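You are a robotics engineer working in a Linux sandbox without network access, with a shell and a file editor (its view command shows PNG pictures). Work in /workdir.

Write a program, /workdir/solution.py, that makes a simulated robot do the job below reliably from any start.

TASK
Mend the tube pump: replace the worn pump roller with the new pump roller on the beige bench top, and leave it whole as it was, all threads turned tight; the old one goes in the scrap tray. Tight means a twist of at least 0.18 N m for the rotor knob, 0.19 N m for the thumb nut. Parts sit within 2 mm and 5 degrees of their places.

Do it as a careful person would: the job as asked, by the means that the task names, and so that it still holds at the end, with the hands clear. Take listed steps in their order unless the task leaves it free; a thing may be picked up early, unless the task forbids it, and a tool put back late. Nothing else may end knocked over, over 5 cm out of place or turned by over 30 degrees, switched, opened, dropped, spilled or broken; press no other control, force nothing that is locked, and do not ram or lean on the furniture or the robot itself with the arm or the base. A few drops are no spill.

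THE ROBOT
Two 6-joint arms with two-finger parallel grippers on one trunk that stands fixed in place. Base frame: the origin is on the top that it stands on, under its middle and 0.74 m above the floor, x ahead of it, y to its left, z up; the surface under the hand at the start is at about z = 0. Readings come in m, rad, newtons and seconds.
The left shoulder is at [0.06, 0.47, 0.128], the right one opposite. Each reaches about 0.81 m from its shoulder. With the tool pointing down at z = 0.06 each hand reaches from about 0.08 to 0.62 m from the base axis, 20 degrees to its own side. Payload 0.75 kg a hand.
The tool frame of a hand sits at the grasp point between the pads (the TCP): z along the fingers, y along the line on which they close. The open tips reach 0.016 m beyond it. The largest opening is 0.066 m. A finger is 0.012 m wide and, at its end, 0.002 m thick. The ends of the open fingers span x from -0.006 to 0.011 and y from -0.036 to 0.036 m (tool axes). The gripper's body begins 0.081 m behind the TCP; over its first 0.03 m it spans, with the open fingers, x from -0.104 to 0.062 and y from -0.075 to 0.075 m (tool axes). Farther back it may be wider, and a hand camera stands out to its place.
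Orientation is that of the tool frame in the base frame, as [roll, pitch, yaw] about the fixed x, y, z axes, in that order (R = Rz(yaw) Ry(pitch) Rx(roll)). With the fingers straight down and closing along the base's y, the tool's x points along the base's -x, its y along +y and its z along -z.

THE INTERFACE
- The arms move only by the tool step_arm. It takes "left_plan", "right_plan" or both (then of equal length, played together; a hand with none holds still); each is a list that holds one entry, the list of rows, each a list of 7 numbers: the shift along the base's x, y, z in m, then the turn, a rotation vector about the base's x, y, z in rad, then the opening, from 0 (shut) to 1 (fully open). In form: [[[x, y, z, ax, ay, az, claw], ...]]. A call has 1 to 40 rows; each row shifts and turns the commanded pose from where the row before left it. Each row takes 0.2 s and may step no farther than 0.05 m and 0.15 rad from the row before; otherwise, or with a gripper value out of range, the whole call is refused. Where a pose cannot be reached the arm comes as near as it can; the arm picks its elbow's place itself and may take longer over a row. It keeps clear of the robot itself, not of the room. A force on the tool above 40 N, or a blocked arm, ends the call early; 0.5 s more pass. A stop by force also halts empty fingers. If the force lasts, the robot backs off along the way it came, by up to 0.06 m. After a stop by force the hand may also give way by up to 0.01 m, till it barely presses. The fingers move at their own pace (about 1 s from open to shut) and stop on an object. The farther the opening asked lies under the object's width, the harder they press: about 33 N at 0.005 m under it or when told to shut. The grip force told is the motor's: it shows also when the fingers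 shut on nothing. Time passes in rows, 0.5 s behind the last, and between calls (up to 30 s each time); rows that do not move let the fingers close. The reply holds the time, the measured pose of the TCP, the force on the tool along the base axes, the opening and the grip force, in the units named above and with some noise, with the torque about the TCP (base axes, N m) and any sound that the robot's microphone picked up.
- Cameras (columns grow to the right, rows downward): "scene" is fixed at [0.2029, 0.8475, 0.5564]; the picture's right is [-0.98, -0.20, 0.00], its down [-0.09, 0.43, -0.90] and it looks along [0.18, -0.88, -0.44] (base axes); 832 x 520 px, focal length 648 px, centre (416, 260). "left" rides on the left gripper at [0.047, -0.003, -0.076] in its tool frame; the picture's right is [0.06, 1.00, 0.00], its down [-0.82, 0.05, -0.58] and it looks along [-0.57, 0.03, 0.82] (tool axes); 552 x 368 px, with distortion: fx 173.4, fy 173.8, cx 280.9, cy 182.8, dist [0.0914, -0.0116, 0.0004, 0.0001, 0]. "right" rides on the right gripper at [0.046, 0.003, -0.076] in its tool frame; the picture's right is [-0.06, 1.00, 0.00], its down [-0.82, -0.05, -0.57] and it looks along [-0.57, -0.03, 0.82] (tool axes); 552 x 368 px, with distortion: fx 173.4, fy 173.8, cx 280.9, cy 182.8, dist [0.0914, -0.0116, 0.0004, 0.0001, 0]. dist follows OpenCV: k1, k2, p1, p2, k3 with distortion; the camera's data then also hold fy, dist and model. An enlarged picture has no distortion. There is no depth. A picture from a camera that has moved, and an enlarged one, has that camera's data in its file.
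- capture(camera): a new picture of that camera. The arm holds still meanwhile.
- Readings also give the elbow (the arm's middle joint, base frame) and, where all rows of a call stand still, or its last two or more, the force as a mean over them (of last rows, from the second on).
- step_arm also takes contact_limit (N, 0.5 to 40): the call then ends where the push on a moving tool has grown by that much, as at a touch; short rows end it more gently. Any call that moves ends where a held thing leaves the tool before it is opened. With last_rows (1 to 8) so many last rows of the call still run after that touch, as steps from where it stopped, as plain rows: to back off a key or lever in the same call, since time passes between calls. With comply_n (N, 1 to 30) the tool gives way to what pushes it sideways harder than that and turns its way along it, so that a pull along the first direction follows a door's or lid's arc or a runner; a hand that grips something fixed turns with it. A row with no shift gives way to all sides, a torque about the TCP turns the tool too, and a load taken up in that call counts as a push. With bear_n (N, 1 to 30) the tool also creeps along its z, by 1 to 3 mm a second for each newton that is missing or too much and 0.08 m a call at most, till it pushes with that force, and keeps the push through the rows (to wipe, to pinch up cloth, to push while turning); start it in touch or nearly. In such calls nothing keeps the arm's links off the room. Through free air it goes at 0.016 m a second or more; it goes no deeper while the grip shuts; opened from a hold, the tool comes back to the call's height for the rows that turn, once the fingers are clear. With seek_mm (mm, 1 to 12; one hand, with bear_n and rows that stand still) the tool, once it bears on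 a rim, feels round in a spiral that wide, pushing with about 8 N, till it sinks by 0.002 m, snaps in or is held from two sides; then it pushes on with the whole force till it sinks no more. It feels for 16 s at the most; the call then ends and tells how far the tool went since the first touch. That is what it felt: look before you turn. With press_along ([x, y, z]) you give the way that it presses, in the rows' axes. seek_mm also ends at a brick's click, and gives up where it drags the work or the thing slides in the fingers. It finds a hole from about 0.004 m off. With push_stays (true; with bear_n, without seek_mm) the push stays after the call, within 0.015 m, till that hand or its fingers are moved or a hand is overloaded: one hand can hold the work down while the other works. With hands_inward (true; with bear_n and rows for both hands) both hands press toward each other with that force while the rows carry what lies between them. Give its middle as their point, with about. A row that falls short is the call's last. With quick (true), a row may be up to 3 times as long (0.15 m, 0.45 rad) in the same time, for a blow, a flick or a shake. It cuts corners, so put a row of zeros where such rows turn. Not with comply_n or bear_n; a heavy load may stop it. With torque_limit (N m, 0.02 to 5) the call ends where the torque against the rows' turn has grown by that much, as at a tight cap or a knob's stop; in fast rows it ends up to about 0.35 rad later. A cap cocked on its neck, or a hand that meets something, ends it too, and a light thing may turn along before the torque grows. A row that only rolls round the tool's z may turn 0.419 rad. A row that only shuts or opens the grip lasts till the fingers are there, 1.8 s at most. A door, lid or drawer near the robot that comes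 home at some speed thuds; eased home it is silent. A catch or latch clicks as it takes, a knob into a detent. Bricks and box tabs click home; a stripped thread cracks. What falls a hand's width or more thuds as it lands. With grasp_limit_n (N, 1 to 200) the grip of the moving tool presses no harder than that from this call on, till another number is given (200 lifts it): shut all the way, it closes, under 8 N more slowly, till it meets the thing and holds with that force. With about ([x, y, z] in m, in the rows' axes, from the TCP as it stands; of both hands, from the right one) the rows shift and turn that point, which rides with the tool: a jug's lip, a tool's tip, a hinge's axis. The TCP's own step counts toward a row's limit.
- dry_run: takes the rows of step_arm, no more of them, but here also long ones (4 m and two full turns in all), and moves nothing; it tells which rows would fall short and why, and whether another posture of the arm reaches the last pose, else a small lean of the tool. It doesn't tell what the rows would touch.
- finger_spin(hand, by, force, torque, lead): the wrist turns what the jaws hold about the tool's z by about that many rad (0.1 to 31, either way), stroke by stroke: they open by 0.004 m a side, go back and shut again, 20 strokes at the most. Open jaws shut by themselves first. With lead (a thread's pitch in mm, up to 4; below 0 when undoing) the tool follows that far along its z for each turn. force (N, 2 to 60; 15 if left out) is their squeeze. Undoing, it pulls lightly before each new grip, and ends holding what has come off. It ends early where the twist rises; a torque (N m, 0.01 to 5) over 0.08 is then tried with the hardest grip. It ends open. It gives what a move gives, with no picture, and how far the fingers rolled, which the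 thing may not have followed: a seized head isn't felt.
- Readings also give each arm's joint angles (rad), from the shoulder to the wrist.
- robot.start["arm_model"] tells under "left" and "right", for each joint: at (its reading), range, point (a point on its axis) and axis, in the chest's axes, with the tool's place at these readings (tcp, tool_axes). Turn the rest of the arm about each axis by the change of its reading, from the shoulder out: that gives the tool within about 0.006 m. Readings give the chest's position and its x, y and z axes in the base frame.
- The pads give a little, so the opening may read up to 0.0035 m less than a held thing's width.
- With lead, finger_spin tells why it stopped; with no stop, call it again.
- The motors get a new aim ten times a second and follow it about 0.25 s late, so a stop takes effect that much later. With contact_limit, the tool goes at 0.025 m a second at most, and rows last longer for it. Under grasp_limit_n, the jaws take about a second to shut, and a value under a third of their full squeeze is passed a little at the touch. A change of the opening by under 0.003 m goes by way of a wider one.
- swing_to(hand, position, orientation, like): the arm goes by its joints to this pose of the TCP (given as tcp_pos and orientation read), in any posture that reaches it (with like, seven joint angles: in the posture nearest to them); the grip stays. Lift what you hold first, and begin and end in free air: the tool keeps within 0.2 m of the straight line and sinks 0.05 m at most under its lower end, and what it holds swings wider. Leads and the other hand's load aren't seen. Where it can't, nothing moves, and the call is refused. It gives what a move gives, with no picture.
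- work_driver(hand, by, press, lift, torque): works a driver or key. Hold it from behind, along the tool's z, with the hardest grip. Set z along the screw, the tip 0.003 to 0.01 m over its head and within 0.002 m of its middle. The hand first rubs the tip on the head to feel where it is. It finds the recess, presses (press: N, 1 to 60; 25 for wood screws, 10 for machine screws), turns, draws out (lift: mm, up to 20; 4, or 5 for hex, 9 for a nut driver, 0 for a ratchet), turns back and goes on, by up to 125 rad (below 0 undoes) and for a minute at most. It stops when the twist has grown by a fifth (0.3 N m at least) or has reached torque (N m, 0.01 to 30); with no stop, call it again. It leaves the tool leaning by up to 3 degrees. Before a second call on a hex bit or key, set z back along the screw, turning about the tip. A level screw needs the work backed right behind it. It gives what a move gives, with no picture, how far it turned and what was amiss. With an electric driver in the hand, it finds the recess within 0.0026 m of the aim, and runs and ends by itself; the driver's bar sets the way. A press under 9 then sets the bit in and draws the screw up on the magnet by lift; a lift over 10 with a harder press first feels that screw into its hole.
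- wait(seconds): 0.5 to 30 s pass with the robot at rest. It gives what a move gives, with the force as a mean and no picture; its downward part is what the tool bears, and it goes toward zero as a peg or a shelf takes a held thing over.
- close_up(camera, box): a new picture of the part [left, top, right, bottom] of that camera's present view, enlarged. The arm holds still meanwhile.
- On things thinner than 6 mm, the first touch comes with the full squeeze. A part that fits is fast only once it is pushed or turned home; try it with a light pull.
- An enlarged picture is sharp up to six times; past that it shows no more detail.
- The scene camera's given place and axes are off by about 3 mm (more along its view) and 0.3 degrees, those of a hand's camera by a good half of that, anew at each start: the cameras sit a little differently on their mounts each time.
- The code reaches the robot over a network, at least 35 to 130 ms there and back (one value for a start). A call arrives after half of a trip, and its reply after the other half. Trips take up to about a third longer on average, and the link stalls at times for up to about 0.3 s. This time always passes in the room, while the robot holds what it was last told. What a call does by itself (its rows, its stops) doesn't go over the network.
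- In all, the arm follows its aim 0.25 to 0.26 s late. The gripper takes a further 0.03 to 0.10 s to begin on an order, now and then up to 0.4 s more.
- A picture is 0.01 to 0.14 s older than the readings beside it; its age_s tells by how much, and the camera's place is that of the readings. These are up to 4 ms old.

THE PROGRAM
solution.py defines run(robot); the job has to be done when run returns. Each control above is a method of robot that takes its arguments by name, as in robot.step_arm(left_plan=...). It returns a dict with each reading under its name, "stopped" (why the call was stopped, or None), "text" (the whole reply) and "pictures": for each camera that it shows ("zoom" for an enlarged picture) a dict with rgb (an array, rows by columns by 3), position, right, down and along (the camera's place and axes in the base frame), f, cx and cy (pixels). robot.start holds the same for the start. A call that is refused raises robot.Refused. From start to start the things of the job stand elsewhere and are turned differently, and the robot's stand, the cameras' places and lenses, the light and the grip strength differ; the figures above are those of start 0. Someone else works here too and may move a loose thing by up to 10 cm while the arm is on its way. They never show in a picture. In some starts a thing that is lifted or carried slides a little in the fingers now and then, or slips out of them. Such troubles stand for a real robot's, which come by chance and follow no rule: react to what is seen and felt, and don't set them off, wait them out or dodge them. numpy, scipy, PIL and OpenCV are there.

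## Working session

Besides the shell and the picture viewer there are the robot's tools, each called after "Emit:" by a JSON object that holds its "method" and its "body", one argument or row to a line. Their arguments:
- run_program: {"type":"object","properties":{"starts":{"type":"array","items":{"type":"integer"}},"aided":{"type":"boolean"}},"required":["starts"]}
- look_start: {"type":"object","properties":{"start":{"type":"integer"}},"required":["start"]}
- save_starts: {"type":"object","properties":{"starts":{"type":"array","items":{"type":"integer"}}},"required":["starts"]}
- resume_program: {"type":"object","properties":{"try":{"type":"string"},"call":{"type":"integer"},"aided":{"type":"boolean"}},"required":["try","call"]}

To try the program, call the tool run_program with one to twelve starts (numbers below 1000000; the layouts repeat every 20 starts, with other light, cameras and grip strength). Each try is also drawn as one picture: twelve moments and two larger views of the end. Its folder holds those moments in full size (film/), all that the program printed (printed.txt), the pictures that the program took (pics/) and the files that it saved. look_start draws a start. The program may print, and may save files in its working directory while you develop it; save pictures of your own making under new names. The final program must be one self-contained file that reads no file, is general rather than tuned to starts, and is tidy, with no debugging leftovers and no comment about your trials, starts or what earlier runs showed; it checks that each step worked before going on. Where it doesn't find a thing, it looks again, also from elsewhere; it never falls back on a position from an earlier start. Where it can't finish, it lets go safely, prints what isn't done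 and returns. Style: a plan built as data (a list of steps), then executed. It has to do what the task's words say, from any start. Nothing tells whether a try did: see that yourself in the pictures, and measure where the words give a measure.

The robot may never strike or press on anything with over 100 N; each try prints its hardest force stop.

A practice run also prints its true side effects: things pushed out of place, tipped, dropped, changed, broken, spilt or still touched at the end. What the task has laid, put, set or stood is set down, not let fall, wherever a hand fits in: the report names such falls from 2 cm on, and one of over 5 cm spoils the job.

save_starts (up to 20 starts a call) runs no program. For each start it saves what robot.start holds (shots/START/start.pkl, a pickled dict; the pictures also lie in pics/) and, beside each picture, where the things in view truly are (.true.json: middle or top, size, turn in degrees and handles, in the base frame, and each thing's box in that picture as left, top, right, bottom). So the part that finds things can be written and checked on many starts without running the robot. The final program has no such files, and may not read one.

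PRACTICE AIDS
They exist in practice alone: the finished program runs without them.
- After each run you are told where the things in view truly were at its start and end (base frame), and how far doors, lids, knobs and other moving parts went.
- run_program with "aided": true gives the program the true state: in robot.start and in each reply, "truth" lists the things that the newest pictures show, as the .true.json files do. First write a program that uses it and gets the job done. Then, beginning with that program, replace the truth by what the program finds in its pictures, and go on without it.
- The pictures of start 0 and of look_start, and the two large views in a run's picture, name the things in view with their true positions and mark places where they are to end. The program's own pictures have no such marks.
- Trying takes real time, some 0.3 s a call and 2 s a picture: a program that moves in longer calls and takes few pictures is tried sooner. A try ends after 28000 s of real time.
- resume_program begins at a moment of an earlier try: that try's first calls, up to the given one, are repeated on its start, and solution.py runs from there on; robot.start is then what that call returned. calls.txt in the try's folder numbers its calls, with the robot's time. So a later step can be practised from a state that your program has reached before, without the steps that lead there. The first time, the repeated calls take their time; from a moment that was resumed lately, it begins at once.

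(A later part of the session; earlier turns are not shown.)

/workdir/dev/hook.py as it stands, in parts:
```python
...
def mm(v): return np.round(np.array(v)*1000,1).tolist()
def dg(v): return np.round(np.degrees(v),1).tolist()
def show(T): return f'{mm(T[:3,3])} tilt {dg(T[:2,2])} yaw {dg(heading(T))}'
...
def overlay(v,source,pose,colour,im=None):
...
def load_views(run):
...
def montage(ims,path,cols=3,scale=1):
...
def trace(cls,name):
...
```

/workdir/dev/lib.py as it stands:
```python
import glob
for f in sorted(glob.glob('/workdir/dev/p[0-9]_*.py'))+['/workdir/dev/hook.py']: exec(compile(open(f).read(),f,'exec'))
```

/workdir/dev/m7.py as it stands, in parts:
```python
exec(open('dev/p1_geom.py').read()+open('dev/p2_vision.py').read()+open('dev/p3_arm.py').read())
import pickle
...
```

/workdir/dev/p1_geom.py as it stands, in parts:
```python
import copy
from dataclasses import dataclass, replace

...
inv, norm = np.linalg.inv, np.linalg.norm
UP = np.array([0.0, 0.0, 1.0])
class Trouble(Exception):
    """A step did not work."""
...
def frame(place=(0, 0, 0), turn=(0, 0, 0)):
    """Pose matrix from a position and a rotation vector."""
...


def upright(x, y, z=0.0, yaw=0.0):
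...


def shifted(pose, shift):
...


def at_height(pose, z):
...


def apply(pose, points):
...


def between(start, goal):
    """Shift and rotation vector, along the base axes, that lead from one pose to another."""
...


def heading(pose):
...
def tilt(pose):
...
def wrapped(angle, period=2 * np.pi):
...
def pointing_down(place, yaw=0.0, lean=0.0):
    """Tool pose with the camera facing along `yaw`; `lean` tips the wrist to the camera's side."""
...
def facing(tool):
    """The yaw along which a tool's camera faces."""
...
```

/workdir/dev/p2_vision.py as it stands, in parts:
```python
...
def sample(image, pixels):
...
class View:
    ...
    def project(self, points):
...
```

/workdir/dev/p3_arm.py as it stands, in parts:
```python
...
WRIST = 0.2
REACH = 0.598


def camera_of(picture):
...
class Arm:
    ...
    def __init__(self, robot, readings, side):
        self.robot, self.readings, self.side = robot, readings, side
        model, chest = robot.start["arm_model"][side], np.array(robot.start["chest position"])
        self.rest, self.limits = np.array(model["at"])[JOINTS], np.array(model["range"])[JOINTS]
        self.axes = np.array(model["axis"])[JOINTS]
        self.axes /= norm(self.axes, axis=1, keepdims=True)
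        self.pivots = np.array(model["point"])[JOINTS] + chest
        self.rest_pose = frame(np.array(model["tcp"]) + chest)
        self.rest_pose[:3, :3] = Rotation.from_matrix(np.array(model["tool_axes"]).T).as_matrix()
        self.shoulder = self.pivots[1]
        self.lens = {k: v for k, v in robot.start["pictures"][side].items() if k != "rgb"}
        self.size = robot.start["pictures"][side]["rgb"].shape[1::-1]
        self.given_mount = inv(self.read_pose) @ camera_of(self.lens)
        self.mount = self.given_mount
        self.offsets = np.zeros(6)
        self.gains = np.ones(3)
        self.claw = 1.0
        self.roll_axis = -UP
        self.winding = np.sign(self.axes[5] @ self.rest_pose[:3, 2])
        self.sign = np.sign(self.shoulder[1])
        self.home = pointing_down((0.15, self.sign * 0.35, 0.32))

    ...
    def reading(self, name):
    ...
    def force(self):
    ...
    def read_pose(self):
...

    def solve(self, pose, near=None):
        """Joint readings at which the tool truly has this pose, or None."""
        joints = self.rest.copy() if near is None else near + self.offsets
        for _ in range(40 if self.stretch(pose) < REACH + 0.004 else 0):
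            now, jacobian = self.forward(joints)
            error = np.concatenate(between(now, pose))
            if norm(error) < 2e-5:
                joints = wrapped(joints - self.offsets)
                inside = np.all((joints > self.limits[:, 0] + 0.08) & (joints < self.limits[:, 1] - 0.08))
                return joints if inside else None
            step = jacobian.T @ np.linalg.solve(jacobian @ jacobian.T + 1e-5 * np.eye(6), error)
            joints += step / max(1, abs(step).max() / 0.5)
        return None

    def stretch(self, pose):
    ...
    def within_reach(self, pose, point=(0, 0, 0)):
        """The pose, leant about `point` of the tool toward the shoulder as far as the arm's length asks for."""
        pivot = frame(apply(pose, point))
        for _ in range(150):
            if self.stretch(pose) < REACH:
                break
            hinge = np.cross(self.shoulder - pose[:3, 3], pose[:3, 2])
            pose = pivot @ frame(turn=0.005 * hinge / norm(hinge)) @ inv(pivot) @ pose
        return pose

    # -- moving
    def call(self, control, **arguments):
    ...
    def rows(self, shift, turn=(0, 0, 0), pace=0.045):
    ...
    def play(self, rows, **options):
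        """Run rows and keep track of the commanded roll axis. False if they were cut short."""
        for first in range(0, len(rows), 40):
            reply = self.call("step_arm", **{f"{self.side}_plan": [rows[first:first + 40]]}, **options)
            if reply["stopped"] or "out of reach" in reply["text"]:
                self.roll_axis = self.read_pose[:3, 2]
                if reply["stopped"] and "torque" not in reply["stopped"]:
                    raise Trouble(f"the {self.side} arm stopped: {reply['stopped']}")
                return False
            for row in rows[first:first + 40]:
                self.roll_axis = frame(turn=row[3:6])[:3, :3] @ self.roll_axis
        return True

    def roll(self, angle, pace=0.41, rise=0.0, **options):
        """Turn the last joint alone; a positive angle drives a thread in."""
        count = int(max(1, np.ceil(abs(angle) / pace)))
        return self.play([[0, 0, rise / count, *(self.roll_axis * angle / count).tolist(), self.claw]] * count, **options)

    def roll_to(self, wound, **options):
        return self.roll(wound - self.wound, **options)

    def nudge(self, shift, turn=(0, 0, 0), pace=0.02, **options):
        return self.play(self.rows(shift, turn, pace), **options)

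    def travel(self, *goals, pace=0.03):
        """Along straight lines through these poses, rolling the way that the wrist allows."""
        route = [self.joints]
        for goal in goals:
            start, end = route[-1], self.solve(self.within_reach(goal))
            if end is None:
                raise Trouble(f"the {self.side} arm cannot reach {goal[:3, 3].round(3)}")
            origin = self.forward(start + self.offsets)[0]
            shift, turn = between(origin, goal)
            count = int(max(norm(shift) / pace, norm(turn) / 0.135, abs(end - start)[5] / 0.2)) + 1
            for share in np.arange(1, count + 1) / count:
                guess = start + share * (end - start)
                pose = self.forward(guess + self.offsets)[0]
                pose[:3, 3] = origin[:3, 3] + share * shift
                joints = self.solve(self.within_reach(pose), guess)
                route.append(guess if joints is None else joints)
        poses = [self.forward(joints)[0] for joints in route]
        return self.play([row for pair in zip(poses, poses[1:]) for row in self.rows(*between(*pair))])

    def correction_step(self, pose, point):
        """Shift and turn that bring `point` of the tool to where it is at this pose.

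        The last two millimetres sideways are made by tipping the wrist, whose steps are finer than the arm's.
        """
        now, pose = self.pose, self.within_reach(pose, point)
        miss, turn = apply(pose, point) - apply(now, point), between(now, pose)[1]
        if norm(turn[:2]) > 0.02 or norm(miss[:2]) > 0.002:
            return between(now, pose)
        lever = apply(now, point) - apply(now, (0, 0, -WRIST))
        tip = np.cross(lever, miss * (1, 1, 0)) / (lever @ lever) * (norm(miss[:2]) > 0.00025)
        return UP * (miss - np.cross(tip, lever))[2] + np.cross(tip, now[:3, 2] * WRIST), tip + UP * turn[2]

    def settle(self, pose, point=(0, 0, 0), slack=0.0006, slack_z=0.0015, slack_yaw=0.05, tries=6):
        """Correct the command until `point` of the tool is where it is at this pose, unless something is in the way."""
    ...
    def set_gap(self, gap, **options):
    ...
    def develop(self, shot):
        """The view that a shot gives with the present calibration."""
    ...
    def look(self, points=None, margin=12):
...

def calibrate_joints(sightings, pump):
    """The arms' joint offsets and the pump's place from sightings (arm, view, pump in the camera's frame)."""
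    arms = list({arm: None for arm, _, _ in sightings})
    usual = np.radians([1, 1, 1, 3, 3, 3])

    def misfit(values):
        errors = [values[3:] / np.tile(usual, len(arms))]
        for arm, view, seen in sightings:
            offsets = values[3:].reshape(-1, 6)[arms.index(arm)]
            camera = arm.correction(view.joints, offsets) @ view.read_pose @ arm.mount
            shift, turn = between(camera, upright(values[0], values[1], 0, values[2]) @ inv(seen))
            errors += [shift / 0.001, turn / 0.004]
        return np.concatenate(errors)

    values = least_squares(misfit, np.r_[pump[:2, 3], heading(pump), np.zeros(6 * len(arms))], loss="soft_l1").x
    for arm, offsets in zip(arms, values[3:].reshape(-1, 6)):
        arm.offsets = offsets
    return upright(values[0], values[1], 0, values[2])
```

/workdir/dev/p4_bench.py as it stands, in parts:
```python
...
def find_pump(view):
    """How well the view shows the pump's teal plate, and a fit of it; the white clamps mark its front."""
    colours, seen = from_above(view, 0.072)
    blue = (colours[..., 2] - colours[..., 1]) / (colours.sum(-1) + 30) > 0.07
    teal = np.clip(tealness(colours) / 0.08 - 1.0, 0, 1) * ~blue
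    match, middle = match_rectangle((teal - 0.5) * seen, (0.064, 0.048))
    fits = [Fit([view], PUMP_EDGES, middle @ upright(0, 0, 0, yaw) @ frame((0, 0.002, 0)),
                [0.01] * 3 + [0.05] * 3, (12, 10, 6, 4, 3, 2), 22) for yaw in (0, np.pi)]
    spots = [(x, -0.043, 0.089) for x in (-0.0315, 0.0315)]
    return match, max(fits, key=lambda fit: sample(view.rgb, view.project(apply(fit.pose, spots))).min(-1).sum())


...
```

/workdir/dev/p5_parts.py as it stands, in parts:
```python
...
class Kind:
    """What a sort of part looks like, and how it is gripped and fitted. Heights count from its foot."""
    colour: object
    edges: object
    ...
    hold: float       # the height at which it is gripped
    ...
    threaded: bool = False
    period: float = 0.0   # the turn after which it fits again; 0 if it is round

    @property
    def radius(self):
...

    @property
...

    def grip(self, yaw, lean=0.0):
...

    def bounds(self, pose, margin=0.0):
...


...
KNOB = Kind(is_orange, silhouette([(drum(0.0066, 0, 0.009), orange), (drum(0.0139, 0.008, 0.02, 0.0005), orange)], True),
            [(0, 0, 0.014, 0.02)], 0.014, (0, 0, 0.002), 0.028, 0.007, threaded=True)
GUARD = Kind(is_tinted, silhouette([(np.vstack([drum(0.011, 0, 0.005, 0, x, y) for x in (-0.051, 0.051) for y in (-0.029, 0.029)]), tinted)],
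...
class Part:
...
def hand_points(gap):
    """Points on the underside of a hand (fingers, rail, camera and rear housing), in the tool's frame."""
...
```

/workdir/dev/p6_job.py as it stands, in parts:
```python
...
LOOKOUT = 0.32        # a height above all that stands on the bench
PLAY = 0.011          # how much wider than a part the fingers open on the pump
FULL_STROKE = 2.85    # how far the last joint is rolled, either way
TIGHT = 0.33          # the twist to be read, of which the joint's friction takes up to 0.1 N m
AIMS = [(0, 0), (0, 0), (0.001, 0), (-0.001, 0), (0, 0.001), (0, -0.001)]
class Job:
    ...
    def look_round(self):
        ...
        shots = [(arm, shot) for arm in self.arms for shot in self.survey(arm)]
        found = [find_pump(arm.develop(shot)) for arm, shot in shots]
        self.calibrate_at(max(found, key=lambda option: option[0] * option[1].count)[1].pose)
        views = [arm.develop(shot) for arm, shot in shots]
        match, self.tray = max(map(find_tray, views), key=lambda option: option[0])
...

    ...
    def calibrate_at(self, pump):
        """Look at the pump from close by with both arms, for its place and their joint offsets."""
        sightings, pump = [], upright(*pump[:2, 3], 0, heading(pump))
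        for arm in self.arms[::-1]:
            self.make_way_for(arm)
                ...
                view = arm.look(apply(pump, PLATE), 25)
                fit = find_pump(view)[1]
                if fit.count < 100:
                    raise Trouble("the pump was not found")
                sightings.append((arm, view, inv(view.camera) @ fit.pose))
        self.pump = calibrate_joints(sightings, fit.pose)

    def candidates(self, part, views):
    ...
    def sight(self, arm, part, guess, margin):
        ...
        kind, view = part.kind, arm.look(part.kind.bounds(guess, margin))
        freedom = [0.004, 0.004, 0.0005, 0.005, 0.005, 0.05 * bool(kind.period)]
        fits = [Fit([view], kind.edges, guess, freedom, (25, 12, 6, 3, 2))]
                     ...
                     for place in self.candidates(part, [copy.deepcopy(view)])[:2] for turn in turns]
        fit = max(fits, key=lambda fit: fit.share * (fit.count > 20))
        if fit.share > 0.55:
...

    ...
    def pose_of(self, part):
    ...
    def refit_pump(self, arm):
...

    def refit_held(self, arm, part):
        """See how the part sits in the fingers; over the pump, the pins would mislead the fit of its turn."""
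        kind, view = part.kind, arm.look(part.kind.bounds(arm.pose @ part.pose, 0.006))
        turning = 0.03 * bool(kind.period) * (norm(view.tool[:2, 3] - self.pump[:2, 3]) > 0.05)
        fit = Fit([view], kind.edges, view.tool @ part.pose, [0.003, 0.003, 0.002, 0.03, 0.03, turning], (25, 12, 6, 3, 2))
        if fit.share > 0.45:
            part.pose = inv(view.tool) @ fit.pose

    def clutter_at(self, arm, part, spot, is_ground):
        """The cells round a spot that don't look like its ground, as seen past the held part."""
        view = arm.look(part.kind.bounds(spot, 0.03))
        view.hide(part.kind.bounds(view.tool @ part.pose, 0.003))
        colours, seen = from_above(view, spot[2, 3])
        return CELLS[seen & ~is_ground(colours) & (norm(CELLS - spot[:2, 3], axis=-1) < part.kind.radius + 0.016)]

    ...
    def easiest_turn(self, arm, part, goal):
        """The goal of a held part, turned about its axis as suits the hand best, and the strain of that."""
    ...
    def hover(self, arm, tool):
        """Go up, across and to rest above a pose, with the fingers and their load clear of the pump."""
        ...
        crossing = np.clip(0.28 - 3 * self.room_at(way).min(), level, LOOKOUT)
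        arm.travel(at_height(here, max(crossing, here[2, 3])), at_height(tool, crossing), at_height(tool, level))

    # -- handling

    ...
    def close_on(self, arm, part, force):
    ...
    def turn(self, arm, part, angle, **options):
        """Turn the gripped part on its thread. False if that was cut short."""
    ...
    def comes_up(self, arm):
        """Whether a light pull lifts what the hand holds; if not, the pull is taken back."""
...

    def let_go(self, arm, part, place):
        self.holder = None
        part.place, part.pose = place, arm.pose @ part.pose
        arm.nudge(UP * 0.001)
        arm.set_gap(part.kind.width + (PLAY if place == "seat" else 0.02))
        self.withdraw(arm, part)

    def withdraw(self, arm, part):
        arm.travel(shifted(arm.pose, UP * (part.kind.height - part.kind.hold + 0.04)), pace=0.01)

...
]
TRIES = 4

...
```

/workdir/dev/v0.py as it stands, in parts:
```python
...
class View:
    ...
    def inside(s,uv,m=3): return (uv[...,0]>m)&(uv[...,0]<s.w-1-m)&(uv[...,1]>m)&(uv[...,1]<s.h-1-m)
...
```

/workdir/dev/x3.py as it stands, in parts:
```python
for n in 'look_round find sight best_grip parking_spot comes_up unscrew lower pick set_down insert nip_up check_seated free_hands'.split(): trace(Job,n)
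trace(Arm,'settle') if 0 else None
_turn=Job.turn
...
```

```bash
cd /workdir; cat > tmp/v3.py <<'E'
exec(open('/workdir/dev/lib.py').read())
V=load_views('runs/017_start1'); ims=[]
for i,k in ((102,NUT),(104,NUT),(106,NUT),(108,NUT),(116,NUT),(118,NUT),(66,ROLLER),(56,DISC),(84,KNOB)):
    v=V[i]; w,a,b=v.fits[0]; im=overlay(v,k.edges,a,(255,0,0)); ims.append(overlay(v,k.edges,b,(0,255,0),im))
    print(i,show(b),[(t['centre'],t['tilt']) for t in v.truth if t['name']=='thumb nut'])
montage(ims,'tmp/m.png',3,0.45)
E
python3 tmp/v3.py;  python3 tmp/lg.py runs/017_start1 600 620 | cut -c1-150
```

```text
102 [359.6, 35.0, 123.3] tilt [-0.1, -0.9] yaw -88.0 [([0.363, 0.034, 0.145], 2), ([0.237, -0.088, 0.022], 0)]
104 [364.7, 27.1, 127.9] tilt [0.8, 1.6] yaw -86.9 [([0.369, 0.03, 0.15], 9), ([0.237, -0.088, 0.022], 0)]
106 [363.4, 28.6, 123.1] tilt [-3.3, 6.1] yaw -87.4 [([0.364, 0.036, 0.143], 12), ([0.237, -0.088, 0.022], 0)]
108 [363.2, 28.1, 123.1] tilt [-4.7, 1.6] yaw -87.8 [([0.363, 0.032, 0.144], 12), ([0.237, -0.088, 0.022], 0)]
116 [389.2, -56.7, 184.8] tilt [-0.2, -3.6] yaw 120.5 [([0.363, 0.034, 0.134], 0), ([0.394, -0.057, 0.202], 2)]
118 [385.7, -61.3, 124.7] tilt [-3.6, 2.8] yaw -71.4 [([0.363, 0.034, 0.134], 0), ([0.389, -0.061, 0.147], 5)]
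66 [353.3, -16.4, 155.0] tilt [2.0, 2.8] yaw -120.0 [([0.349, 0.16, 0.022], 0), ([0.237, -0.088, 0.022], 0)]
56 [61.3, -207.4, 1.7] tilt [0.2, -0.5] yaw -1.0 [([0.349, 0.16, 0.022], 0), ([0.237, -0.088, 0.022], 0)]
84 [371.8, -14.1, 117.5] tilt [-1.0, -1.3] yaw -68.4 [([0.349, 0.16, 0.022], 0), ([0.237, -0.088, 0.022], 0)]
600 close_up
601 l 1 cmd [ 1.9 -2.3  2. ] [-0.9 -0.1  0.1] went [ 0.2 -1.5  1.4] F [0.6, -0.9, -1.1] gap 22.0 q [0.96, 0.67, 0.79, 0.02, 1.66, 2.85] 
602 l 1 cmd [ 1.4 -0.8  0.7] [-0.2 -0.4 -0.2] went [ 1.3 -1.   2.4] F [-1.2, 1.5, -0.6] gap 22.0 q [0.96, 0.67, 0.78, 0.02, 1.66, 2.85] 
603 l 1 cmd [ 0.2  0.4 -1.7] [ 0.1 -0.1 -0.3] went [ 0.6 -1.   0.4] F [1.8, -2.3, 0.7] gap 22.0 q [0.96, 0.67, 0.78, 0.02, 1.66, 2.85] 
604 l 1 cmd [-0.4  1.4 -2.1] [ 0.4  0.1 -0.3] went [ 0.2  1.5 -6.3] F [2.9, -4.9, 1.2] gap 22.0 q [0.96, 0.67, 0.8, 0.02, 1.65, 2.84] 
605 l 1 cmd [-0.6 -0.2  4.2] [-0.1  0.2  0.2] went [-0.8  0.9  4.5] F [-0.2, 0.9, -1.7] gap 22.0 q [0.96, 0.67, 0.79, 0.02, 1.66, 2.84] 
606 l 1 cmd [ 0.2 -1.  -0.3] [-0.3 -0.1  0.2] went [ 0.5 -0.7  4.1] F [0.9, -0.3, -0.9] gap 22.0 q [0.96, 0.67, 0.78, 0.02, 1.67, 2.84] 
607 l 1 cmd [-0.4 -0.2 -2. ] [-0.1  0.1  0.2] went [ 0.6 -0.9 -1. ] F [2.1, -3.5, 1.2] gap 22.0 q [0.96, 0.67, 0.78, 0.02, 1.66, 2.84] 
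608 l 1 cmd [-0.9  0.6 -2. ] [0.2 0.2 0. ] went [-0.7  0.8 -7.7] F [2.2, -4.1, 0.4] gap 22.0 q [0.96, 0.67, 0.8, 0.02, 1.65, 2.84] 
609 l 1 cmd [-0.1 -0.3 -2. ] [-0.1  0.  -0. ] went [-1.3  1.1 -2.9] F [0.0, 1.8, -3.6] gap 22.0 q [0.96, 0.66, 0.82, 0.02, 1.64, 2.84] 
610 l 1 cmd [ 1.3 -1.5 -2. ] [-0.5 -0.1  0. ] went [ 0.5 -0.2  0.1] F [-0.9, -0.3, 4.1] gap 22.0 q [0.96, 0.66, 0.82, 0.03, 1.64, 2.84] 
611 l 1 cmd [ 0.9 -1.  -2. ] [-0.3 -0.3 -0.2] went [ 0.1 -0.1 -0.1] F [-2.1, 2.9, 3.6] gap 22.0 q [0.96, 0.66, 0.82, 0.03, 1.63, 2.84] 
612 l 1 cmd [ 0.8 -0.9 -2. ] [-0.3 -0.2 -0.2] went [ 0.5 -1.   0.5] F [-3.8, 3.0, 5.0] gap 22.0 q [0.96, 0.66, 0.83, 0.03, 1.62, 2.84] 
613 l 1 cmd [ 0.2  0.2 -2. ] [ 0.1 -0.  -0.1] went [ 0.1 -0.3  0.1] F [-2.1, 3.1, 6.0] gap 22.0 q [0.96, 0.65, 0.84, 0.03, 1.61, 2.84] 
614 l 1 cmd [0. 0. 0.] [0. 0. 0.] went [ 0.4 -1.2  0.2] F [-2.5, 2.5, 2.1] gap 22.3 q [0.96, 0.65, 0.84, 0.03, 1.61, 2.84] 
615 l 14 cmd [ 0.   0.  -0.9] [   6.5  -27.3 -324.6] went [-0.4 -0.3 -0.4] F [-1.8, 1.0, 2.7] gap 22.0 q [0.96, 0.65, 0.85, 0.03, 1.6, -2.84] 
616 l 1 cmd [0. 0. 2.] [0. 0. 0.] went [ 0.1  0.  -0.1] F [-0.4, -0.1, 2.0] gap 21.9 q [0.96, 0.65, 0.85, 0.03, 1.6, -2.84] 
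617 l 1 cmd [0. 0. 2.] [0. 0. 0.] went [-0.1  0.   0.1] F [-3.4, 2.7, -1.5] gap 21.9 q [0.96, 0.65, 0.85, 0.03, 1.6, -2.84] 
618 l 1 cmd [0. 0. 2.] [0. 0. 0.] went [ 1.1 -0.3  4.9] F [-1.7, 2.6, -1.6] gap 21.9 q [0.96, 0.65, 0.83, 0.03, 1.61, -2.84] 
619 l 40 cmd [-0.6  1.3  6.5] [  0.4  12.  224.2] went [ 0.6 -0.5 10.6] F [-2.9, 3.3, -1.5] gap 21.9 q [0.96, 0.75, 0.61, 0.04, 1.79, 1.06] 
620 l 18 cmd [-0.3  0.6  2.9] [  0.9   4.  101. ] went [ 2.7 -0.8 -9.8] F [4.2, -5.8, 1.0] gap 21.9 q [0.95, 0.73, 0.68, 0.04, 1.73, 2.83] 
```

View /workdir/tmp/m.png

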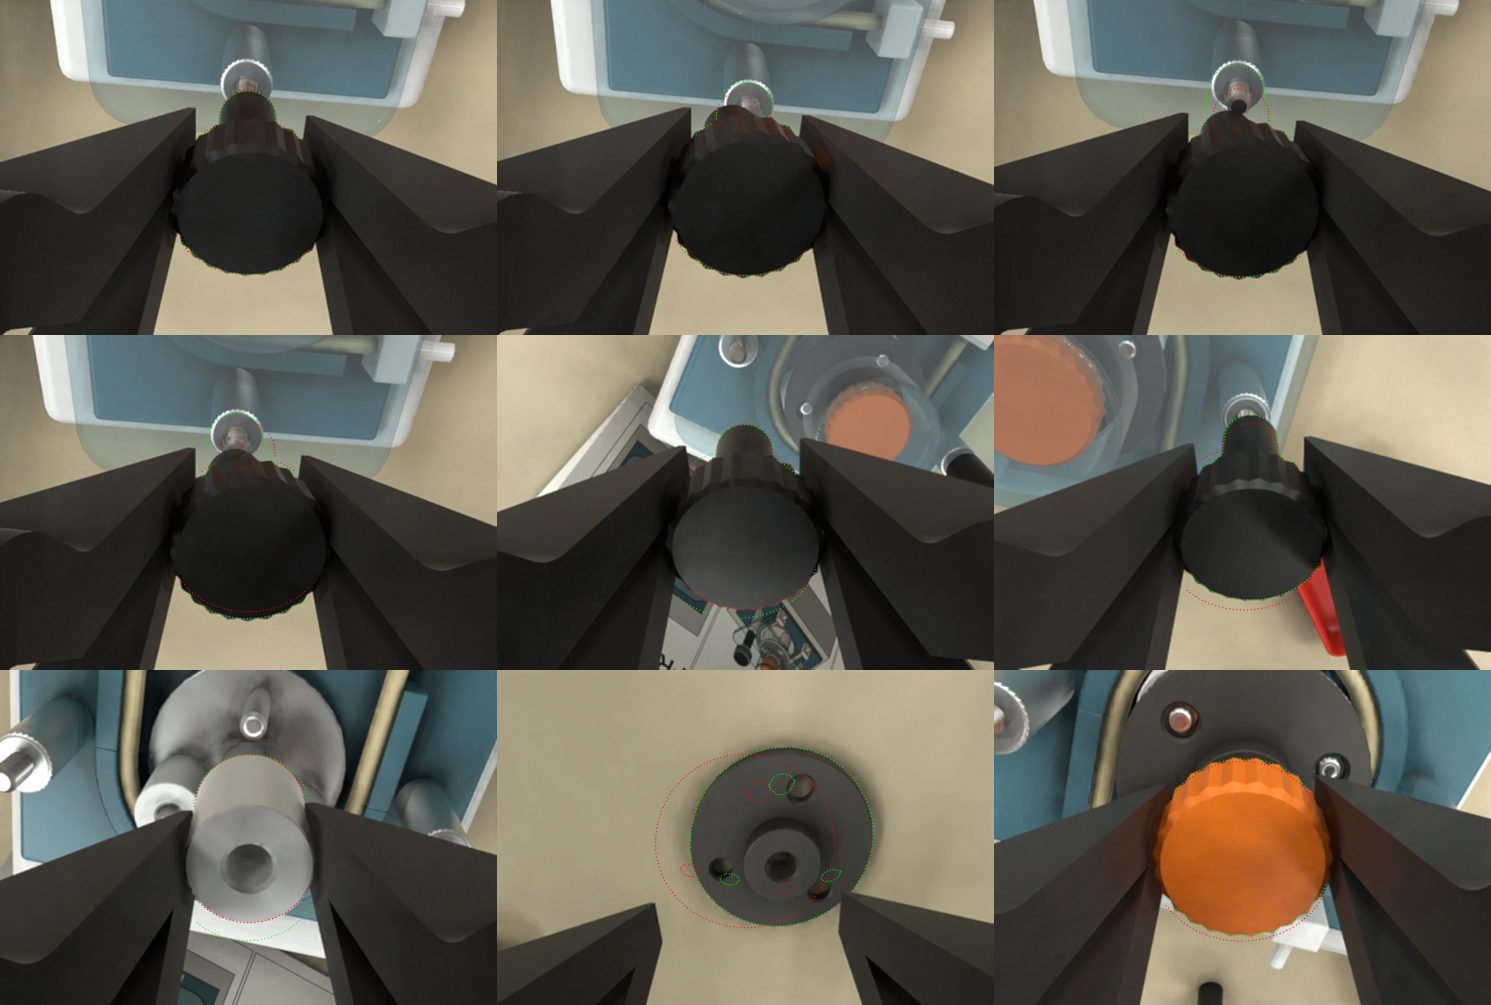

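```bash
cd /workdir; cp -r dev /tmp/dev_before_021; python3 - <<'E'
import re
def sub(path,old,new,n=1):
    s=open(path).read(); assert s.count(old)==n,(path,old,s.count(old)); open(path,'w').write(s.replace(old,new))
A='dev/p3_arm.py'
sub(A,"""        self.roll_axis = -UP
""","""        self.roll_axis, self.anchored = -UP, False
""")
sub(A,"""REACH = 0.598
""","""REACH = 0.598
FULL_STROKE = 2.85    # how far the last joint is rolled, either way
""")
sub(A,'''"""Joint readings at which the tool truly has this pose, or None."""''','''"""Joint readings at which the tool truly has this pose, or None. The last joint's limits are not heeded."""''')
sub(A,"""                inside = np.all((joints > self.limits[:, 0] + 0.08) & (joints < self.limits[:, 1] - 0.08))
                return joints if inside else None""","""                inside = (joints > self.limits[:, 0] + 0.08) & (joints < self.limits[:, 1] - 0.08)
                return joints if inside[:5].all() else None""")
sub(A,"""toward the shoulder as far as the arm's length asks for.\"\"\"
        pivot = frame(apply(pose, point))
        for _ in range(150):
            if self.stretch(pose) < REACH:
                break
            hinge = np.cross(self.shoulder - pose[:3, 3], pose[:3, 2])
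            pose = pivot @ frame(turn=0.005 * hinge / norm(hinge)) @ inv(pivot) @ pose
        return pose
""","""toward the shoulder as far as the arm needs to reach it.\"\"\"
        pivot, leant = frame(apply(pose, point)), pose
        for _ in range(150):
            if self.stretch(leant) < REACH and self.solve(leant) is not None:
                return leant
            hinge = np.cross(self.shoulder - leant[:3, 3], leant[:3, 2])
            leant = pivot @ frame(turn=0.005 * hinge / norm(hinge)) @ inv(pivot) @ leant
        raise Trouble(f"the {self.side} arm cannot reach {pose[:3, 3].round(3)}")
""")
sub(A,"""            if reply["stopped"] or "out of reach" in reply["text"]:
                self.roll_axis = self.read_pose[:3, 2]
                if reply["stopped"] and "torque" not in reply["stopped"]:
                    raise Trouble(f"the {self.side} arm stopped: {reply['stopped']}")
                return False
            for row in rows[first:first + 40]:
                self.roll_axis = frame(turn=row[3:6])[:3, :3] @ self.roll_axis
        return True
""","""            for row in rows[first:first + 40]:
                self.roll_axis = frame(turn=row[3:6])[:3, :3] @ self.roll_axis
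            if reply["stopped"]:
                self.roll_axis = self.read_pose[:3, 2]
            if reply["stopped"] or "out of reach" in reply["text"]:
                self.anchored = False
                if reply["stopped"] and "torque" not in reply["stopped"]:
                    raise Trouble(f"the {self.side} arm stopped: {reply['stopped']}")
                return False
        return True

    def anchor(self):
        \"\"\"In free air, command the pose that is read, so that the commanded roll axis is known exactly.\"\"\"
        if not self.anchored:
            pose = shifted(self.read_pose, UP * 0.004)
            with contextlib.suppress(self.robot.Refused):
                self.call("swing_to", hand=self.side, position=pose[:3, 3].tolist(),
                          orientation=self.reading("orientation").tolist(), like=self.reading("joint angles").tolist())
                self.roll_axis, self.anchored = pose[:3, 2], True
""")
sub(A,"""            start, end = route[-1], self.solve(self.within_reach(goal))
            if end is None:
                raise Trouble(f"the {self.side} arm cannot reach {goal[:3, 3].round(3)}")
""","""            start, end = route[-1], self.solve(self.within_reach(goal))
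            if abs(wrapped(end[5] - start[5])) < 0.45:
                end[5] = start[5] + wrapped(end[5] - start[5])
            end[5] = np.clip(end[5], -FULL_STROKE - 0.05, FULL_STROKE + 0.05)
""")
sub(A,"""                joints = self.solve(self.within_reach(pose), guess)
                route.append(guess if joints is None else joints)
""","""                route.append(self.solve(self.within_reach(pose)))
""")
sub(A,"""    def solve(self, pose, near=None):""","""    def solve(self, pose):""")
sub(A,"""        joints = self.rest.copy() if near is None else near + self.offsets
""","""        joints = self.rest.copy()
""")
sub(A,"""    def correction_step(self, pose, point):""","""    def rise(self, height, pace=0.01):
        return self.travel(shifted(self.pose, UP * height), pace=pace)

    def correction_step(self, pose, point):""")
sub(A,"""    for arm, offsets in zip(arms, values[3:].reshape(-1, 6)):
""","""    if abs(values[3:]).max() > 0.2:
        raise Trouble("the sightings of the pump do not agree")
    for arm, offsets in zip(arms, values[3:].reshape(-1, 6)):
""")
sub('dev/p1_geom.py',"import copy\n","import contextlib\nimport copy\n")
B='dev/p4_bench.py'
sub(B,'''"""How well the view shows the pump's teal plate, and a fit of it; the white clamps mark its front."""''','''"""How well the view shows the pump's teal plate, and a fit of the pump each way round."""''')
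sub(B,"""    spots = [(x, -0.043, 0.089) for x in (-0.0315, 0.0315)]
    return match, max(fits, key=lambda fit: sample(view.rgb, view.project(apply(fit.pose, spots))).min(-1).sum())
""","""    return match, fits
""")
J='dev/p6_job.py'
sub(J,"""        found = [find_pump(arm.develop(shot)) for arm, shot in shots]
        self.calibrate_at(max(found, key=lambda option: option[0] * option[1].count)[1].pose)
""","""        found = [(match, fit) for match, fits in (find_pump(arm.develop(shot)) for arm, shot in shots) for fit in fits]
        self.calibrate_at(max(found, key=lambda option: option[0] * option[1].count)[1].pose)
""")
sub(J,"""        sightings, pump = [], upright(*pump[:2, 3], 0, heading(pump))
""","""        looks, pump = [], upright(*pump[:2, 3], 0, heading(pump))
""")
sub(J,"""                fit = find_pump(view)[1]
                if fit.count < 100:
                    raise Trouble("the pump was not found")
                sightings.append((arm, view, inv(view.camera) @ fit.pose))
        self.pump = calibrate_joints(sightings, fit.pose)
""","""                looks.append((arm, view, sorted(find_pump(view)[1], key=lambda fit: -fit.pose[:, 0] @ pump[:, 0])))
        way_round = np.argmax(np.sum([[fit.count for fit in fits] for *_, fits in looks], axis=0))
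        looks = [(arm, view, fits[way_round]) for arm, view, fits in looks]
        if min(fit.count for *_, fit in looks) < 100:
            raise Trouble("the pump was not found")
        self.pump = calibrate_joints(looks)
""")
sub(A,'''def calibrate_joints(sightings, pump):
    """The arms' joint offsets and the pump's place from sightings (arm, view, pump in the camera's frame)."""
    arms = list({arm: None for arm, _, _ in sightings})
''','''def calibrate_joints(sightings):
    """Set the arms' joint offsets from sightings (arm, view, fit) of the pump, and return its pose."""
    arms, pump = list({arm: None for arm, _, _ in sightings}), sightings[0][2].pose
''')
sub(A,"""        for arm, view, seen in sightings:""","""        for arm, view, fit in sightings:""")
sub(A,"""values[2]) @ inv(seen))""","""values[2]) @ inv(fit.pose) @ view.camera)""")
sub(J,"""PLAY = 0.011          # how much wider than a part the fingers open on the pump
FULL_STROKE = 2.85    # how far the last joint is rolled, either way
""","")
P='dev/p5_parts.py'
sub(P,"""0 if it is round
""","""0 if it is round
    play: float = 0.011   # how much wider than it the fingers may open on the pump
""")
sub(P,"""0.014, (0, 0, 0.002), 0.028, 0.007, threaded=True)""","""0.014, (0, 0, 0.006), 0.028, 0.007, threaded=True, play=0.02)""")
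E
grep -n "PLAY" dev/p6_job.py; python3 - <<'E'
import pickle,numpy as np,glob
s=pickle.load(open(sorted(glob.glob('/workdir/shots/*/start.pkl'))[0],'rb')); print(s['arm_model']['left']['range'])
E
```

```text
183:        points = apply(tool, hand_points(part.kind.width + PLAY))
258:        arm.claw = min(1.0, (kind.width + (PLAY if on_pump else 0.02)) / WIDEST)
283:        if arm.gap < part.kind.width + PLAY / 2:
284:            arm.set_gap(part.kind.width + PLAY)
362:        arm.set_gap(part.kind.width + (PLAY if place == "seat" else 0.02))
441:                arm.set_gap(max(arm.gap + PLAY, 0.029))
475:                arm.set_gap(part.kind.width + PLAY)
[[-3.05433, 3.05433], [-1.81514, 1.22173], [0.0, 0.0], [0.03491, 3.10669], [-3.05433, 3.05433], [-1.8326, 2.19911], [-3.05433, 3.05433]]
```

```bash
cd /workdir; cat > tmp/ed.py <<'E'
import re
def sub(path,old,new,n=1):
    s=open(path).read(); assert s.count(old)==n,(path,old,s.count(old)); open(path,'w').write(s.replace(old,new))
def put(path,name,new):
    """replace a function/method by name"""
    s=open(path).read(); m=re.search(r'^( *)def '+name+r'\(',s,re.M); assert m,name
    ind=m.group(1); rest=s[m.end():]
    e=re.search(r'\n\n+(?='+(ind+r'\S|' if ind else '')+r'\S)',rest); end=m.end()+(e.start() if e else len(rest.rstrip('\n')))
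    open(path,'w').write(s[:m.start()]+new.strip('\n')+s[end:])
G,V,A,B,P,J=['/workdir/dev/'+n+'.py' for n in('p1_geom','p2_vision','p3_arm','p4_bench','p5_parts','p6_job')]
E
python3 - <<'E'
exec(open('/workdir/tmp/ed.py').read())
put(A,'rise','''
    def rise(self, height):
        """Go straight up by this much, making up for what the joints swallow."""
        level = self.pose[2, 3] + height
        for _ in range(3):
            if self.pose[2, 3] < level - 0.003:
                self.travel(at_height(self.pose, level), pace=0.01)

    def rock(self):
        """Sway the tool a little along and about each axis, to ease a jam."""
        ways = np.diag([0.003, 0.003, 0, 0.025, 0.025, 0.06])[[0, 1, 3, 4, 5]]
        self.play([[*(sign * way).tolist(), self.claw] for way in ways for sign in (1, 0, -1, -1, 0, 1)])
''')
sub(J,"hand_points(part.kind.width + PLAY)","hand_points(part.kind.width + part.kind.play)")
sub(J,"(PLAY if on_pump else 0.02)","(kind.play if on_pump else 0.02)")
sub(J,"arm.set_gap(max(arm.gap + PLAY, 0.029))","arm.set_gap(max(arm.gap + 0.013, 0.029))")
sub(J,"""                arm.set_gap(part.kind.width + PLAY)
""","""                arm.set_gap(part.kind.width + part.kind.play)
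""")
sub(J,"""at_height(tool, crossing), at_height(tool, level))
""","""at_height(tool, crossing), at_height(tool, level))
        arm.anchor()
""")
sub(J,"freedom = [0.004, 0.004, 0.0005,","freedom = [0.004, 0.004, 0.001,")
sub(J,"key=lambda fit: fit.share * (fit.count > 20))","key=lambda fit: fit.share * (fit.count > 20) + 0.05 * (fit is fits[0]))")
put(J,'refit_held','''
    def refit_held(self, arm, part):
        """See whether the part has slid or swung in the fingers; over the pump, the pins would mislead the fit of its turn."""
        kind, view = part.kind, arm.look(part.kind.bounds(arm.pose @ part.pose, 0.006))
        turning = 0.03 * bool(kind.period) * (norm(view.tool[:2, 3] - self.pump[:2, 3]) > 0.05)
        freedom = [0.003, 0.003, 0.002, 0.03, 0.03, turning]
        fits = [Fit([view], kind.edges, view.tool @ part.pose, freedom, (5, 3, 2))]
        if fits[0].share < 0.8:
            swings = [frame(kind.pad, (0, angle, 0)) @ frame(-np.array(kind.pad)) for angle in (0, -0.1, 0.1, -0.2, 0.2)]
            fits += [Fit([view], kind.edges, view.tool @ swing @ part.pose, freedom, (25, 12, 6, 3, 2)) for swing in swings]
        fit = max(fits, key=lambda fit: fit.share + 0.1 * (fit is fits[0]) + 0.05 * (fit in fits[:2]))
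        if fit.share > 0.45:
            part.pose = inv(view.tool) @ fit.pose
''')
put(J,'regrip','''
    def centre(self, arm, part, slack):
        """Bring the open fingers back to the middle of a threaded part."""
        pose = self.pose_of(part)
        tool = pose @ part.kind.grip(facing(inv(pose) @ arm.pose))
        if norm(between(arm.pose, tool)[0][:2]) > 0.009 or not arm.settle(tool, slack=slack, slack_z=2 * slack, tries=4):
            raise Trouble(f"the hand has strayed from the {part.name}")

    def regrip(self, arm, part, wound, force):
        """Let go of a threaded part, wind the wrist and take hold of it again."""
        if arm.gap < part.kind.width + part.kind.play / 2:
            arm.set_gap(part.kind.width + part.kind.play)
        self.centre(arm, part, 0.002)
        arm.roll_to(wound)
        self.centre(arm, part, 0.001)
        self.close_on(arm, part, force)
''')
put(J,'lower','''
    def lower(self, arm, part, goal, entry=np.inf):
        """Step down until the held part rests on something, steering it above `entry`. Returns its height above the goal."""
        foot, owed, free = part.pose[:3, 3], 0.0, 1.0
        for _ in range(40):
            now = arm.pose @ part.pose
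            height = now[2, 3] - goal[2, 3]
            if arm.force[2] > free + 4.5 and owed > 0.001 or owed > 0.018 or height < -0.008:
                break
            if owed < 0.001:
                free = np.clip(arm.force[2], 1.0, free + 1)
            step = 0.004 if 0.008 < height < entry - 0.003 else 0.002
            if height < entry:
                arm.nudge(-UP * step)
            else:
                arm.nudge(*arm.correction_step(shifted(goal, UP * (height - step)) @ inv(part.pose), foot))
            owed = max(0.0, owed + step + (arm.pose @ part.pose)[2, 3] - now[2, 3])
        return height
''')
put(J,'let_go','''
    def let_go(self, arm, part, place):
        self.holder = None
        part.place, part.pose = place, arm.pose @ part.pose
        if arm.force[2] > 4:
            arm.nudge(UP * 0.004)
        arm.set_gap(part.kind.width + (part.kind.play if place == "seat" else 0.02))
        self.withdraw(arm, part)
''')
put(J,'insert','''
    def touch_down(self, arm, part, goal):
        """Lower the held part on to its pins, anew if it lands off its mark. Returns its height above the goal."""
        stroke = part.kind.stroke
        for attempt in range(3):
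            arm.settle(shifted(goal, UP * (stroke + 0.005)) @ inv(part.pose), part.pose[:3, 3], 0.0004, 0.003, 0.015)
            height = self.lower(arm, part, goal, stroke)
            if attempt == 2 or height < stroke - 0.003 or norm(between(arm.pose @ part.pose, goal)[0][:2]) < 0.0013:
                break
            arm.rise(0.007)
        if not part.kind.threaded and HOME < height < stroke - 0.003:
            arm.rock()
            height = self.lower(arm, part, goal)
        return height

    def insert(self, arm, part):
        """Put the held part on its pins, or turn it on to its thread; after a miss, aim a little aside."""
        kind = part.kind
        seat = part.seat if kind.period else inv(self.pump) @ self.easiest_turn(arm, part, self.pump @ part.seat)[0]
        self.hover(arm, self.pump @ seat @ inv(part.pose))
        self.refit_pump(arm)
        self.refit_held(arm, part)
        arm.travel(shifted(self.pump @ seat, UP * (kind.stroke + 0.012)) @ inv(part.pose), pace=0.015)
        for aim in AIMS:
            if kind.threaded:
                arm.roll_to(-FULL_STROKE)
                seat = part.seat @ upright(0, 0, 0, heading(inv(self.pump) @ arm.pose @ part.pose))
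            self.refit_pump(arm)
            self.refit_held(arm, part)
            if kind.threaded and np.pi - tilt(part.pose) > 0.12:
                raise Trouble(f"the {part.name} sits askew in the fingers")
            height = self.touch_down(arm, part, self.pump @ upright(*aim) @ seat)
            if kind.threaded:
                part.turns = kind.stroke / PITCH
                self.close_on(arm, part, 11)
                self.turn(arm, part, FULL_STROKE - arm.wound)
            if not self.comes_up(arm) if kind.threaded else height < HOME:
                return
            arm.rise(kind.stroke + 0.01 - height)
        raise Trouble(f"the {part.name} does not go on")
''')
sub(J,"TIGHT = 0.33 ","HOME = 0.0028         # a part that rests lower than this above its seat is taken to be on it\nTIGHT = 0.33 ")
sub(J,"TRIES = 4","TRIES = 6")
s=open('/workdir/dev/x3.py').read().replace("lower pick","lower touch_down pick").replace("trace(Arm,'settle') if 0 else None","for n in ('anchor','rock'): trace(Arm,n) if n=='rock' else None")
open('/workdir/dev/x3.py','w').write(s)
E
cat tmp/c4.py | head -40
```

```text
exec(open('/workdir/dev/lib.py').read())
class Rb:
    start=None;Refused=None;n=0
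for s in (0,5,6,3,36,11):
    run=f'runs/014_start{s}'; V=load_views(run); L,R,pump=restore(run+'/state_s.pkl',Rb()); A=dict(left=L,right=R)
    rb=Rb(); rb.start=pickle.load(open(f'shots/{s%20}/start.pkl','rb')); job=Job(rb)
    for a in job.arms: o=A[a.side]; a.offsets,a.mount,a.gains=o.offsets,o.mount,o.gains; A[a.side]=a
    job.pump=pump; views=[A[v.side].develop(v.shot) for i,v in enumerate(V[2:]) if i%6<4]
    job.tray=max(map(find_tray,views),key=lambda o:o[0])[1]; bare=np.any([bare_bench(v) for v in views],axis=0)
    p=job.parts['new roller']; c=job.candidates(p,views); p.place='bench'; p.pose=upright(*c[0]); job.map_bench(bare); print('layout',s,[mm(x) for x in c],[a.winding for a in job.arms])
    o=[]
    for n in('left nut','right nut','guard','knob','disc','worn roller'):
        p=job.parts[n]; st,a,g=job.best_grip(p,shifted(job.tray,UP*.004) if 'worn' in n else None); p.place='hand'; p.pose=inv(g); spot=job.parking_spot(a,p,False) if 'worn' not in n else job.easiest_turn(a,p,shifted(job.tray,UP*.004))[0]; p.place='bench' if 'worn' not in n else 'tray'; p.pose=spot
        o.append(f'{n} {a.side[0]} {st:.1f}')
    for n in('new roller','disc','knob','guard','left nut','right nut'):
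        p=job.parts[n]; st,a,g=job.best_grip(p,job.pump@p.seat); p.place='seat'; o.append(f'{n} {a.side[0]} {st:.1f}')
    print('  ',o)
```

```bash
cd /workdir; cat > tmp/c5.py <<'E'
exec(open('/workdir/dev/lib.py').read())
import glob,json
class Rb:
    start=None;Refused=None;n=0
out=[]
for s in range(20):
    rb=Rb(); rb.start=pickle.load(open(f'shots/{s}/start.pkl','rb')); job=Job(rb)
    T=json.load(open(glob.glob(f'shots/{s}/pics/*scene*.true.json')[0])); T=T if isinstance(T,list) else T.get('things',T)
    p=[t for t in T if t['name']=='pump drive']
    out.append((s,mm(job.arms[0].shoulder),p[0]['centre'][:2] if p else None))
print(out)
a=job.arms[0]; rng=np.random.default_rng(0); bad=0; big=0; t=time.time()
for i in range(300):
    pose=pointing_down((rng.uniform(.08,.42),rng.uniform(-.35,.05),rng.uniform(0.01,.32)),rng.uniform(-3.2,3.2))
    try: q=a.solve(a.within_reach(pose)); big+=abs(q[3])>1
    except Trouble: bad+=1; print(pose[:3,3])
print(bad,big,time.time()-t)
for run in sorted(glob.glob('runs/017_*')):
    V=load_views(run); r=[]
    for i in (10,11,12,13):
        m,f=find_pump(V[i]); f=sorted(f,key=lambda x:heading(x.pose)); r.append([x.count for x in f])
    found=[(m,f) for m,fs in (find_pump(V[i]) for i in (1,2,3,4,6,7,8,9)) for f in fs]
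    print(run,r,dg(heading(max(found,key=lambda o:o[0]*o[1].count)[1].pose)))
E
python3 tmp/c5.py
```

```text
[(0, [60.0, -470.0, 128.0], [0.32, 0.05]), (1, [60.0, -470.1, 128.0], [0.37, 0.0]), (2, [60.2, -470.0, 127.8], [0.27, 0.0]), (3, [59.9, -470.0, 127.8], [0.32, 0.05]), (4, [60.1, -469.8, 128.1], [0.32, 0.0]), (5, [60.1, -469.8, 128.1], [0.191, 0.092]), (6, [60.0, -469.9, 127.9], [0.37, 0.0]), (7, [60.0, -469.9, 128.0], [0.32, 0.05]), (8, [60.0, -470.0, 128.3], [0.27, 0.0]), (9, [60.1, -470.0, 127.8], [0.32, 0.05]), (10, [59.9, -470.1, 128.0], [0.37, 0.0]), (11, [59.8, -469.9, 128.1], [0.27, 0.05]), (12, [60.0, -469.8, 128.1], [0.27, 0.05]), (13, [60.0, -470.0, 128.0], [0.32, 0.05]), (14, [60.0, -469.9, 127.9], [0.32, 0.05]), (15, [60.0, -469.9, 128.0], [0.32, 0.05]), (16, [60.1, -470.1, 127.9], [0.37, 0.0]), (17, [59.7, -470.0, 128.0], [0.32, 0.05]), (18, [60.1, -469.9, 128.2], [0.37, 0.05]), (19, [60.1, -469.9, 127.9], [0.27, 0.0])]
0 0 3.914370536804199
runs/017_start0 [[220, 157], [189, 138], [213, 152], [176, 128]] -90.9
runs/017_start1 [[218, 156], [188, 146], [237, 171], [173, 130]] -89.0
runs/017_start11 [[222, 158], [176, 131], [226, 162], [189, 138]] -92.0
runs/017_start13 [[216, 152], [187, 133], [214, 152], [187, 138]] -86.5
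runs/017_start3 [[215, 156], [178, 138], [224, 164], [186, 146]] -90.0
runs/017_start5 [[215, 152], [183, 133], [194, 148], [177, 140]] -133.4
```

```bash
cd /workdir; cat > tmp/c6.py <<'E'
exec(open('/workdir/dev/lib.py').read())
import re
K={'nut':NUT,'guard':GUARD,'knob':KNOB,'disc':DISC,'worn roller':WORN_ROLLER,'new roller':ROLLER}
for s in (1,3,5,11):
    run=f'runs/017_start{s}'; V=load_views(run); kind=None; last=None
    pump=[b for v in V for w,a,b in getattr(v,'fits',[]) if w=='fit_pump'][-1]
    for l in open(run+'/trace.txt'):
        if l.startswith('=====') and 'look' not in l: kind=[k for n,k in K.items() if n in l][0]
        m=re.match(r' +v(\d+) refit_held ([\d.]+)',l)
        if not m: continue
        v=V[int(m[1])]; w,a,b=v.fits[0]
        class Ar:
            pose=v.tool
            def look(s,*a): return v
        class Jb: pass
        j=Jb(); j.pump=pump; p=Part('x',kind,None,'hand',inv(v.tool)@a); Job.refit_held(j,Ar(),p)
        old=inv(v.tool)@b if float(m[2])>.45 else inv(v.tool)@a
        d=inv(old)@p.pose
        if norm(d[:3,3])>.0007 or tilt(d)>.02:
            f=lambda x:f'{mm(x[:3,3])} {dg(x[:2,2])}'
            print(s,m[1],m[2],'prior',f(inv(v.tool)@a),'old',f(old),'new',f(p.pose))
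E
python3 tmp/c6.py
```

```text
1 104 0.47 prior [-1.0, 0.1, 36.1] [-0.1, 0.0] old [1.7, 0.3, 34.3] [-2.4, 0.1] new [-4.2, -2.7, 34.6] [6.7, 4.5]
1 106 0.35 prior [1.7, 0.3, 34.3] [-2.4, 0.1] old [1.7, 0.3, 34.3] [-2.4, 0.1] new [-4.3, -2.7, 34.5] [6.6, 4.4]
1 108 0.43 prior [1.7, 0.3, 34.3] [-2.4, 0.1] old [1.7, 0.3, 34.3] [-2.4, 0.1] new [-4.4, -2.3, 32.6] [6.9, 4.2]
1 116 0.48 prior [-1.7, -0.1, 36.1] [0.0, 0.0] old [-0.0, 0.0, 31.0] [1.4, -1.9] new [-1.7, -0.1, 36.0] [-0.0, -0.0]
3 55 0.44 prior [2.7, 0.1, 22.6] [-0.1, -0.5] old [2.7, 0.1, 22.6] [-0.1, -0.5] new [2.8, 0.3, 22.7] [-1.9, -0.3]
3 103 0.36 prior [2.3, -0.7, 18.9] [-0.2, -2.9] old [2.3, -0.7, 18.9] [-0.2, -2.9] new [2.4, -0.4, 19.9] [-2.2, -3.1]
3 105 0.36 prior [2.3, -0.7, 18.9] [-0.2, -2.9] old [2.3, -0.7, 18.9] [-0.2, -2.9] new [1.9, -0.7, 21.6] [-1.0, -2.7]
3 107 0.40 prior [2.3, -0.7, 18.9] [-0.2, -2.9] old [2.3, -0.7, 18.9] [-0.2, -2.9] new [1.9, -0.6, 20.9] [-0.5, -3.0]
5 49 0.33 prior [1.8, 0.2, 26.5] [-0.4, -0.3] old [1.8, 0.2, 26.5] [-0.4, -0.3] new [1.6, 0.0, 30.7] [0.7, 0.3]
11 36 0.54 prior [2.8, 0.0, 22.3] [0.6, -0.2] old [3.0, 0.1, 20.2] [7.7, -0.8] new [3.3, 0.1, 22.0] [-1.1, 0.1]
11 38 0.81 prior [3.0, 0.1, 20.2] [7.7, -0.8] old [3.3, 0.2, 22.6] [0.6, -0.2] new [2.9, 0.2, 21.0] [7.9, -1.2]
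```

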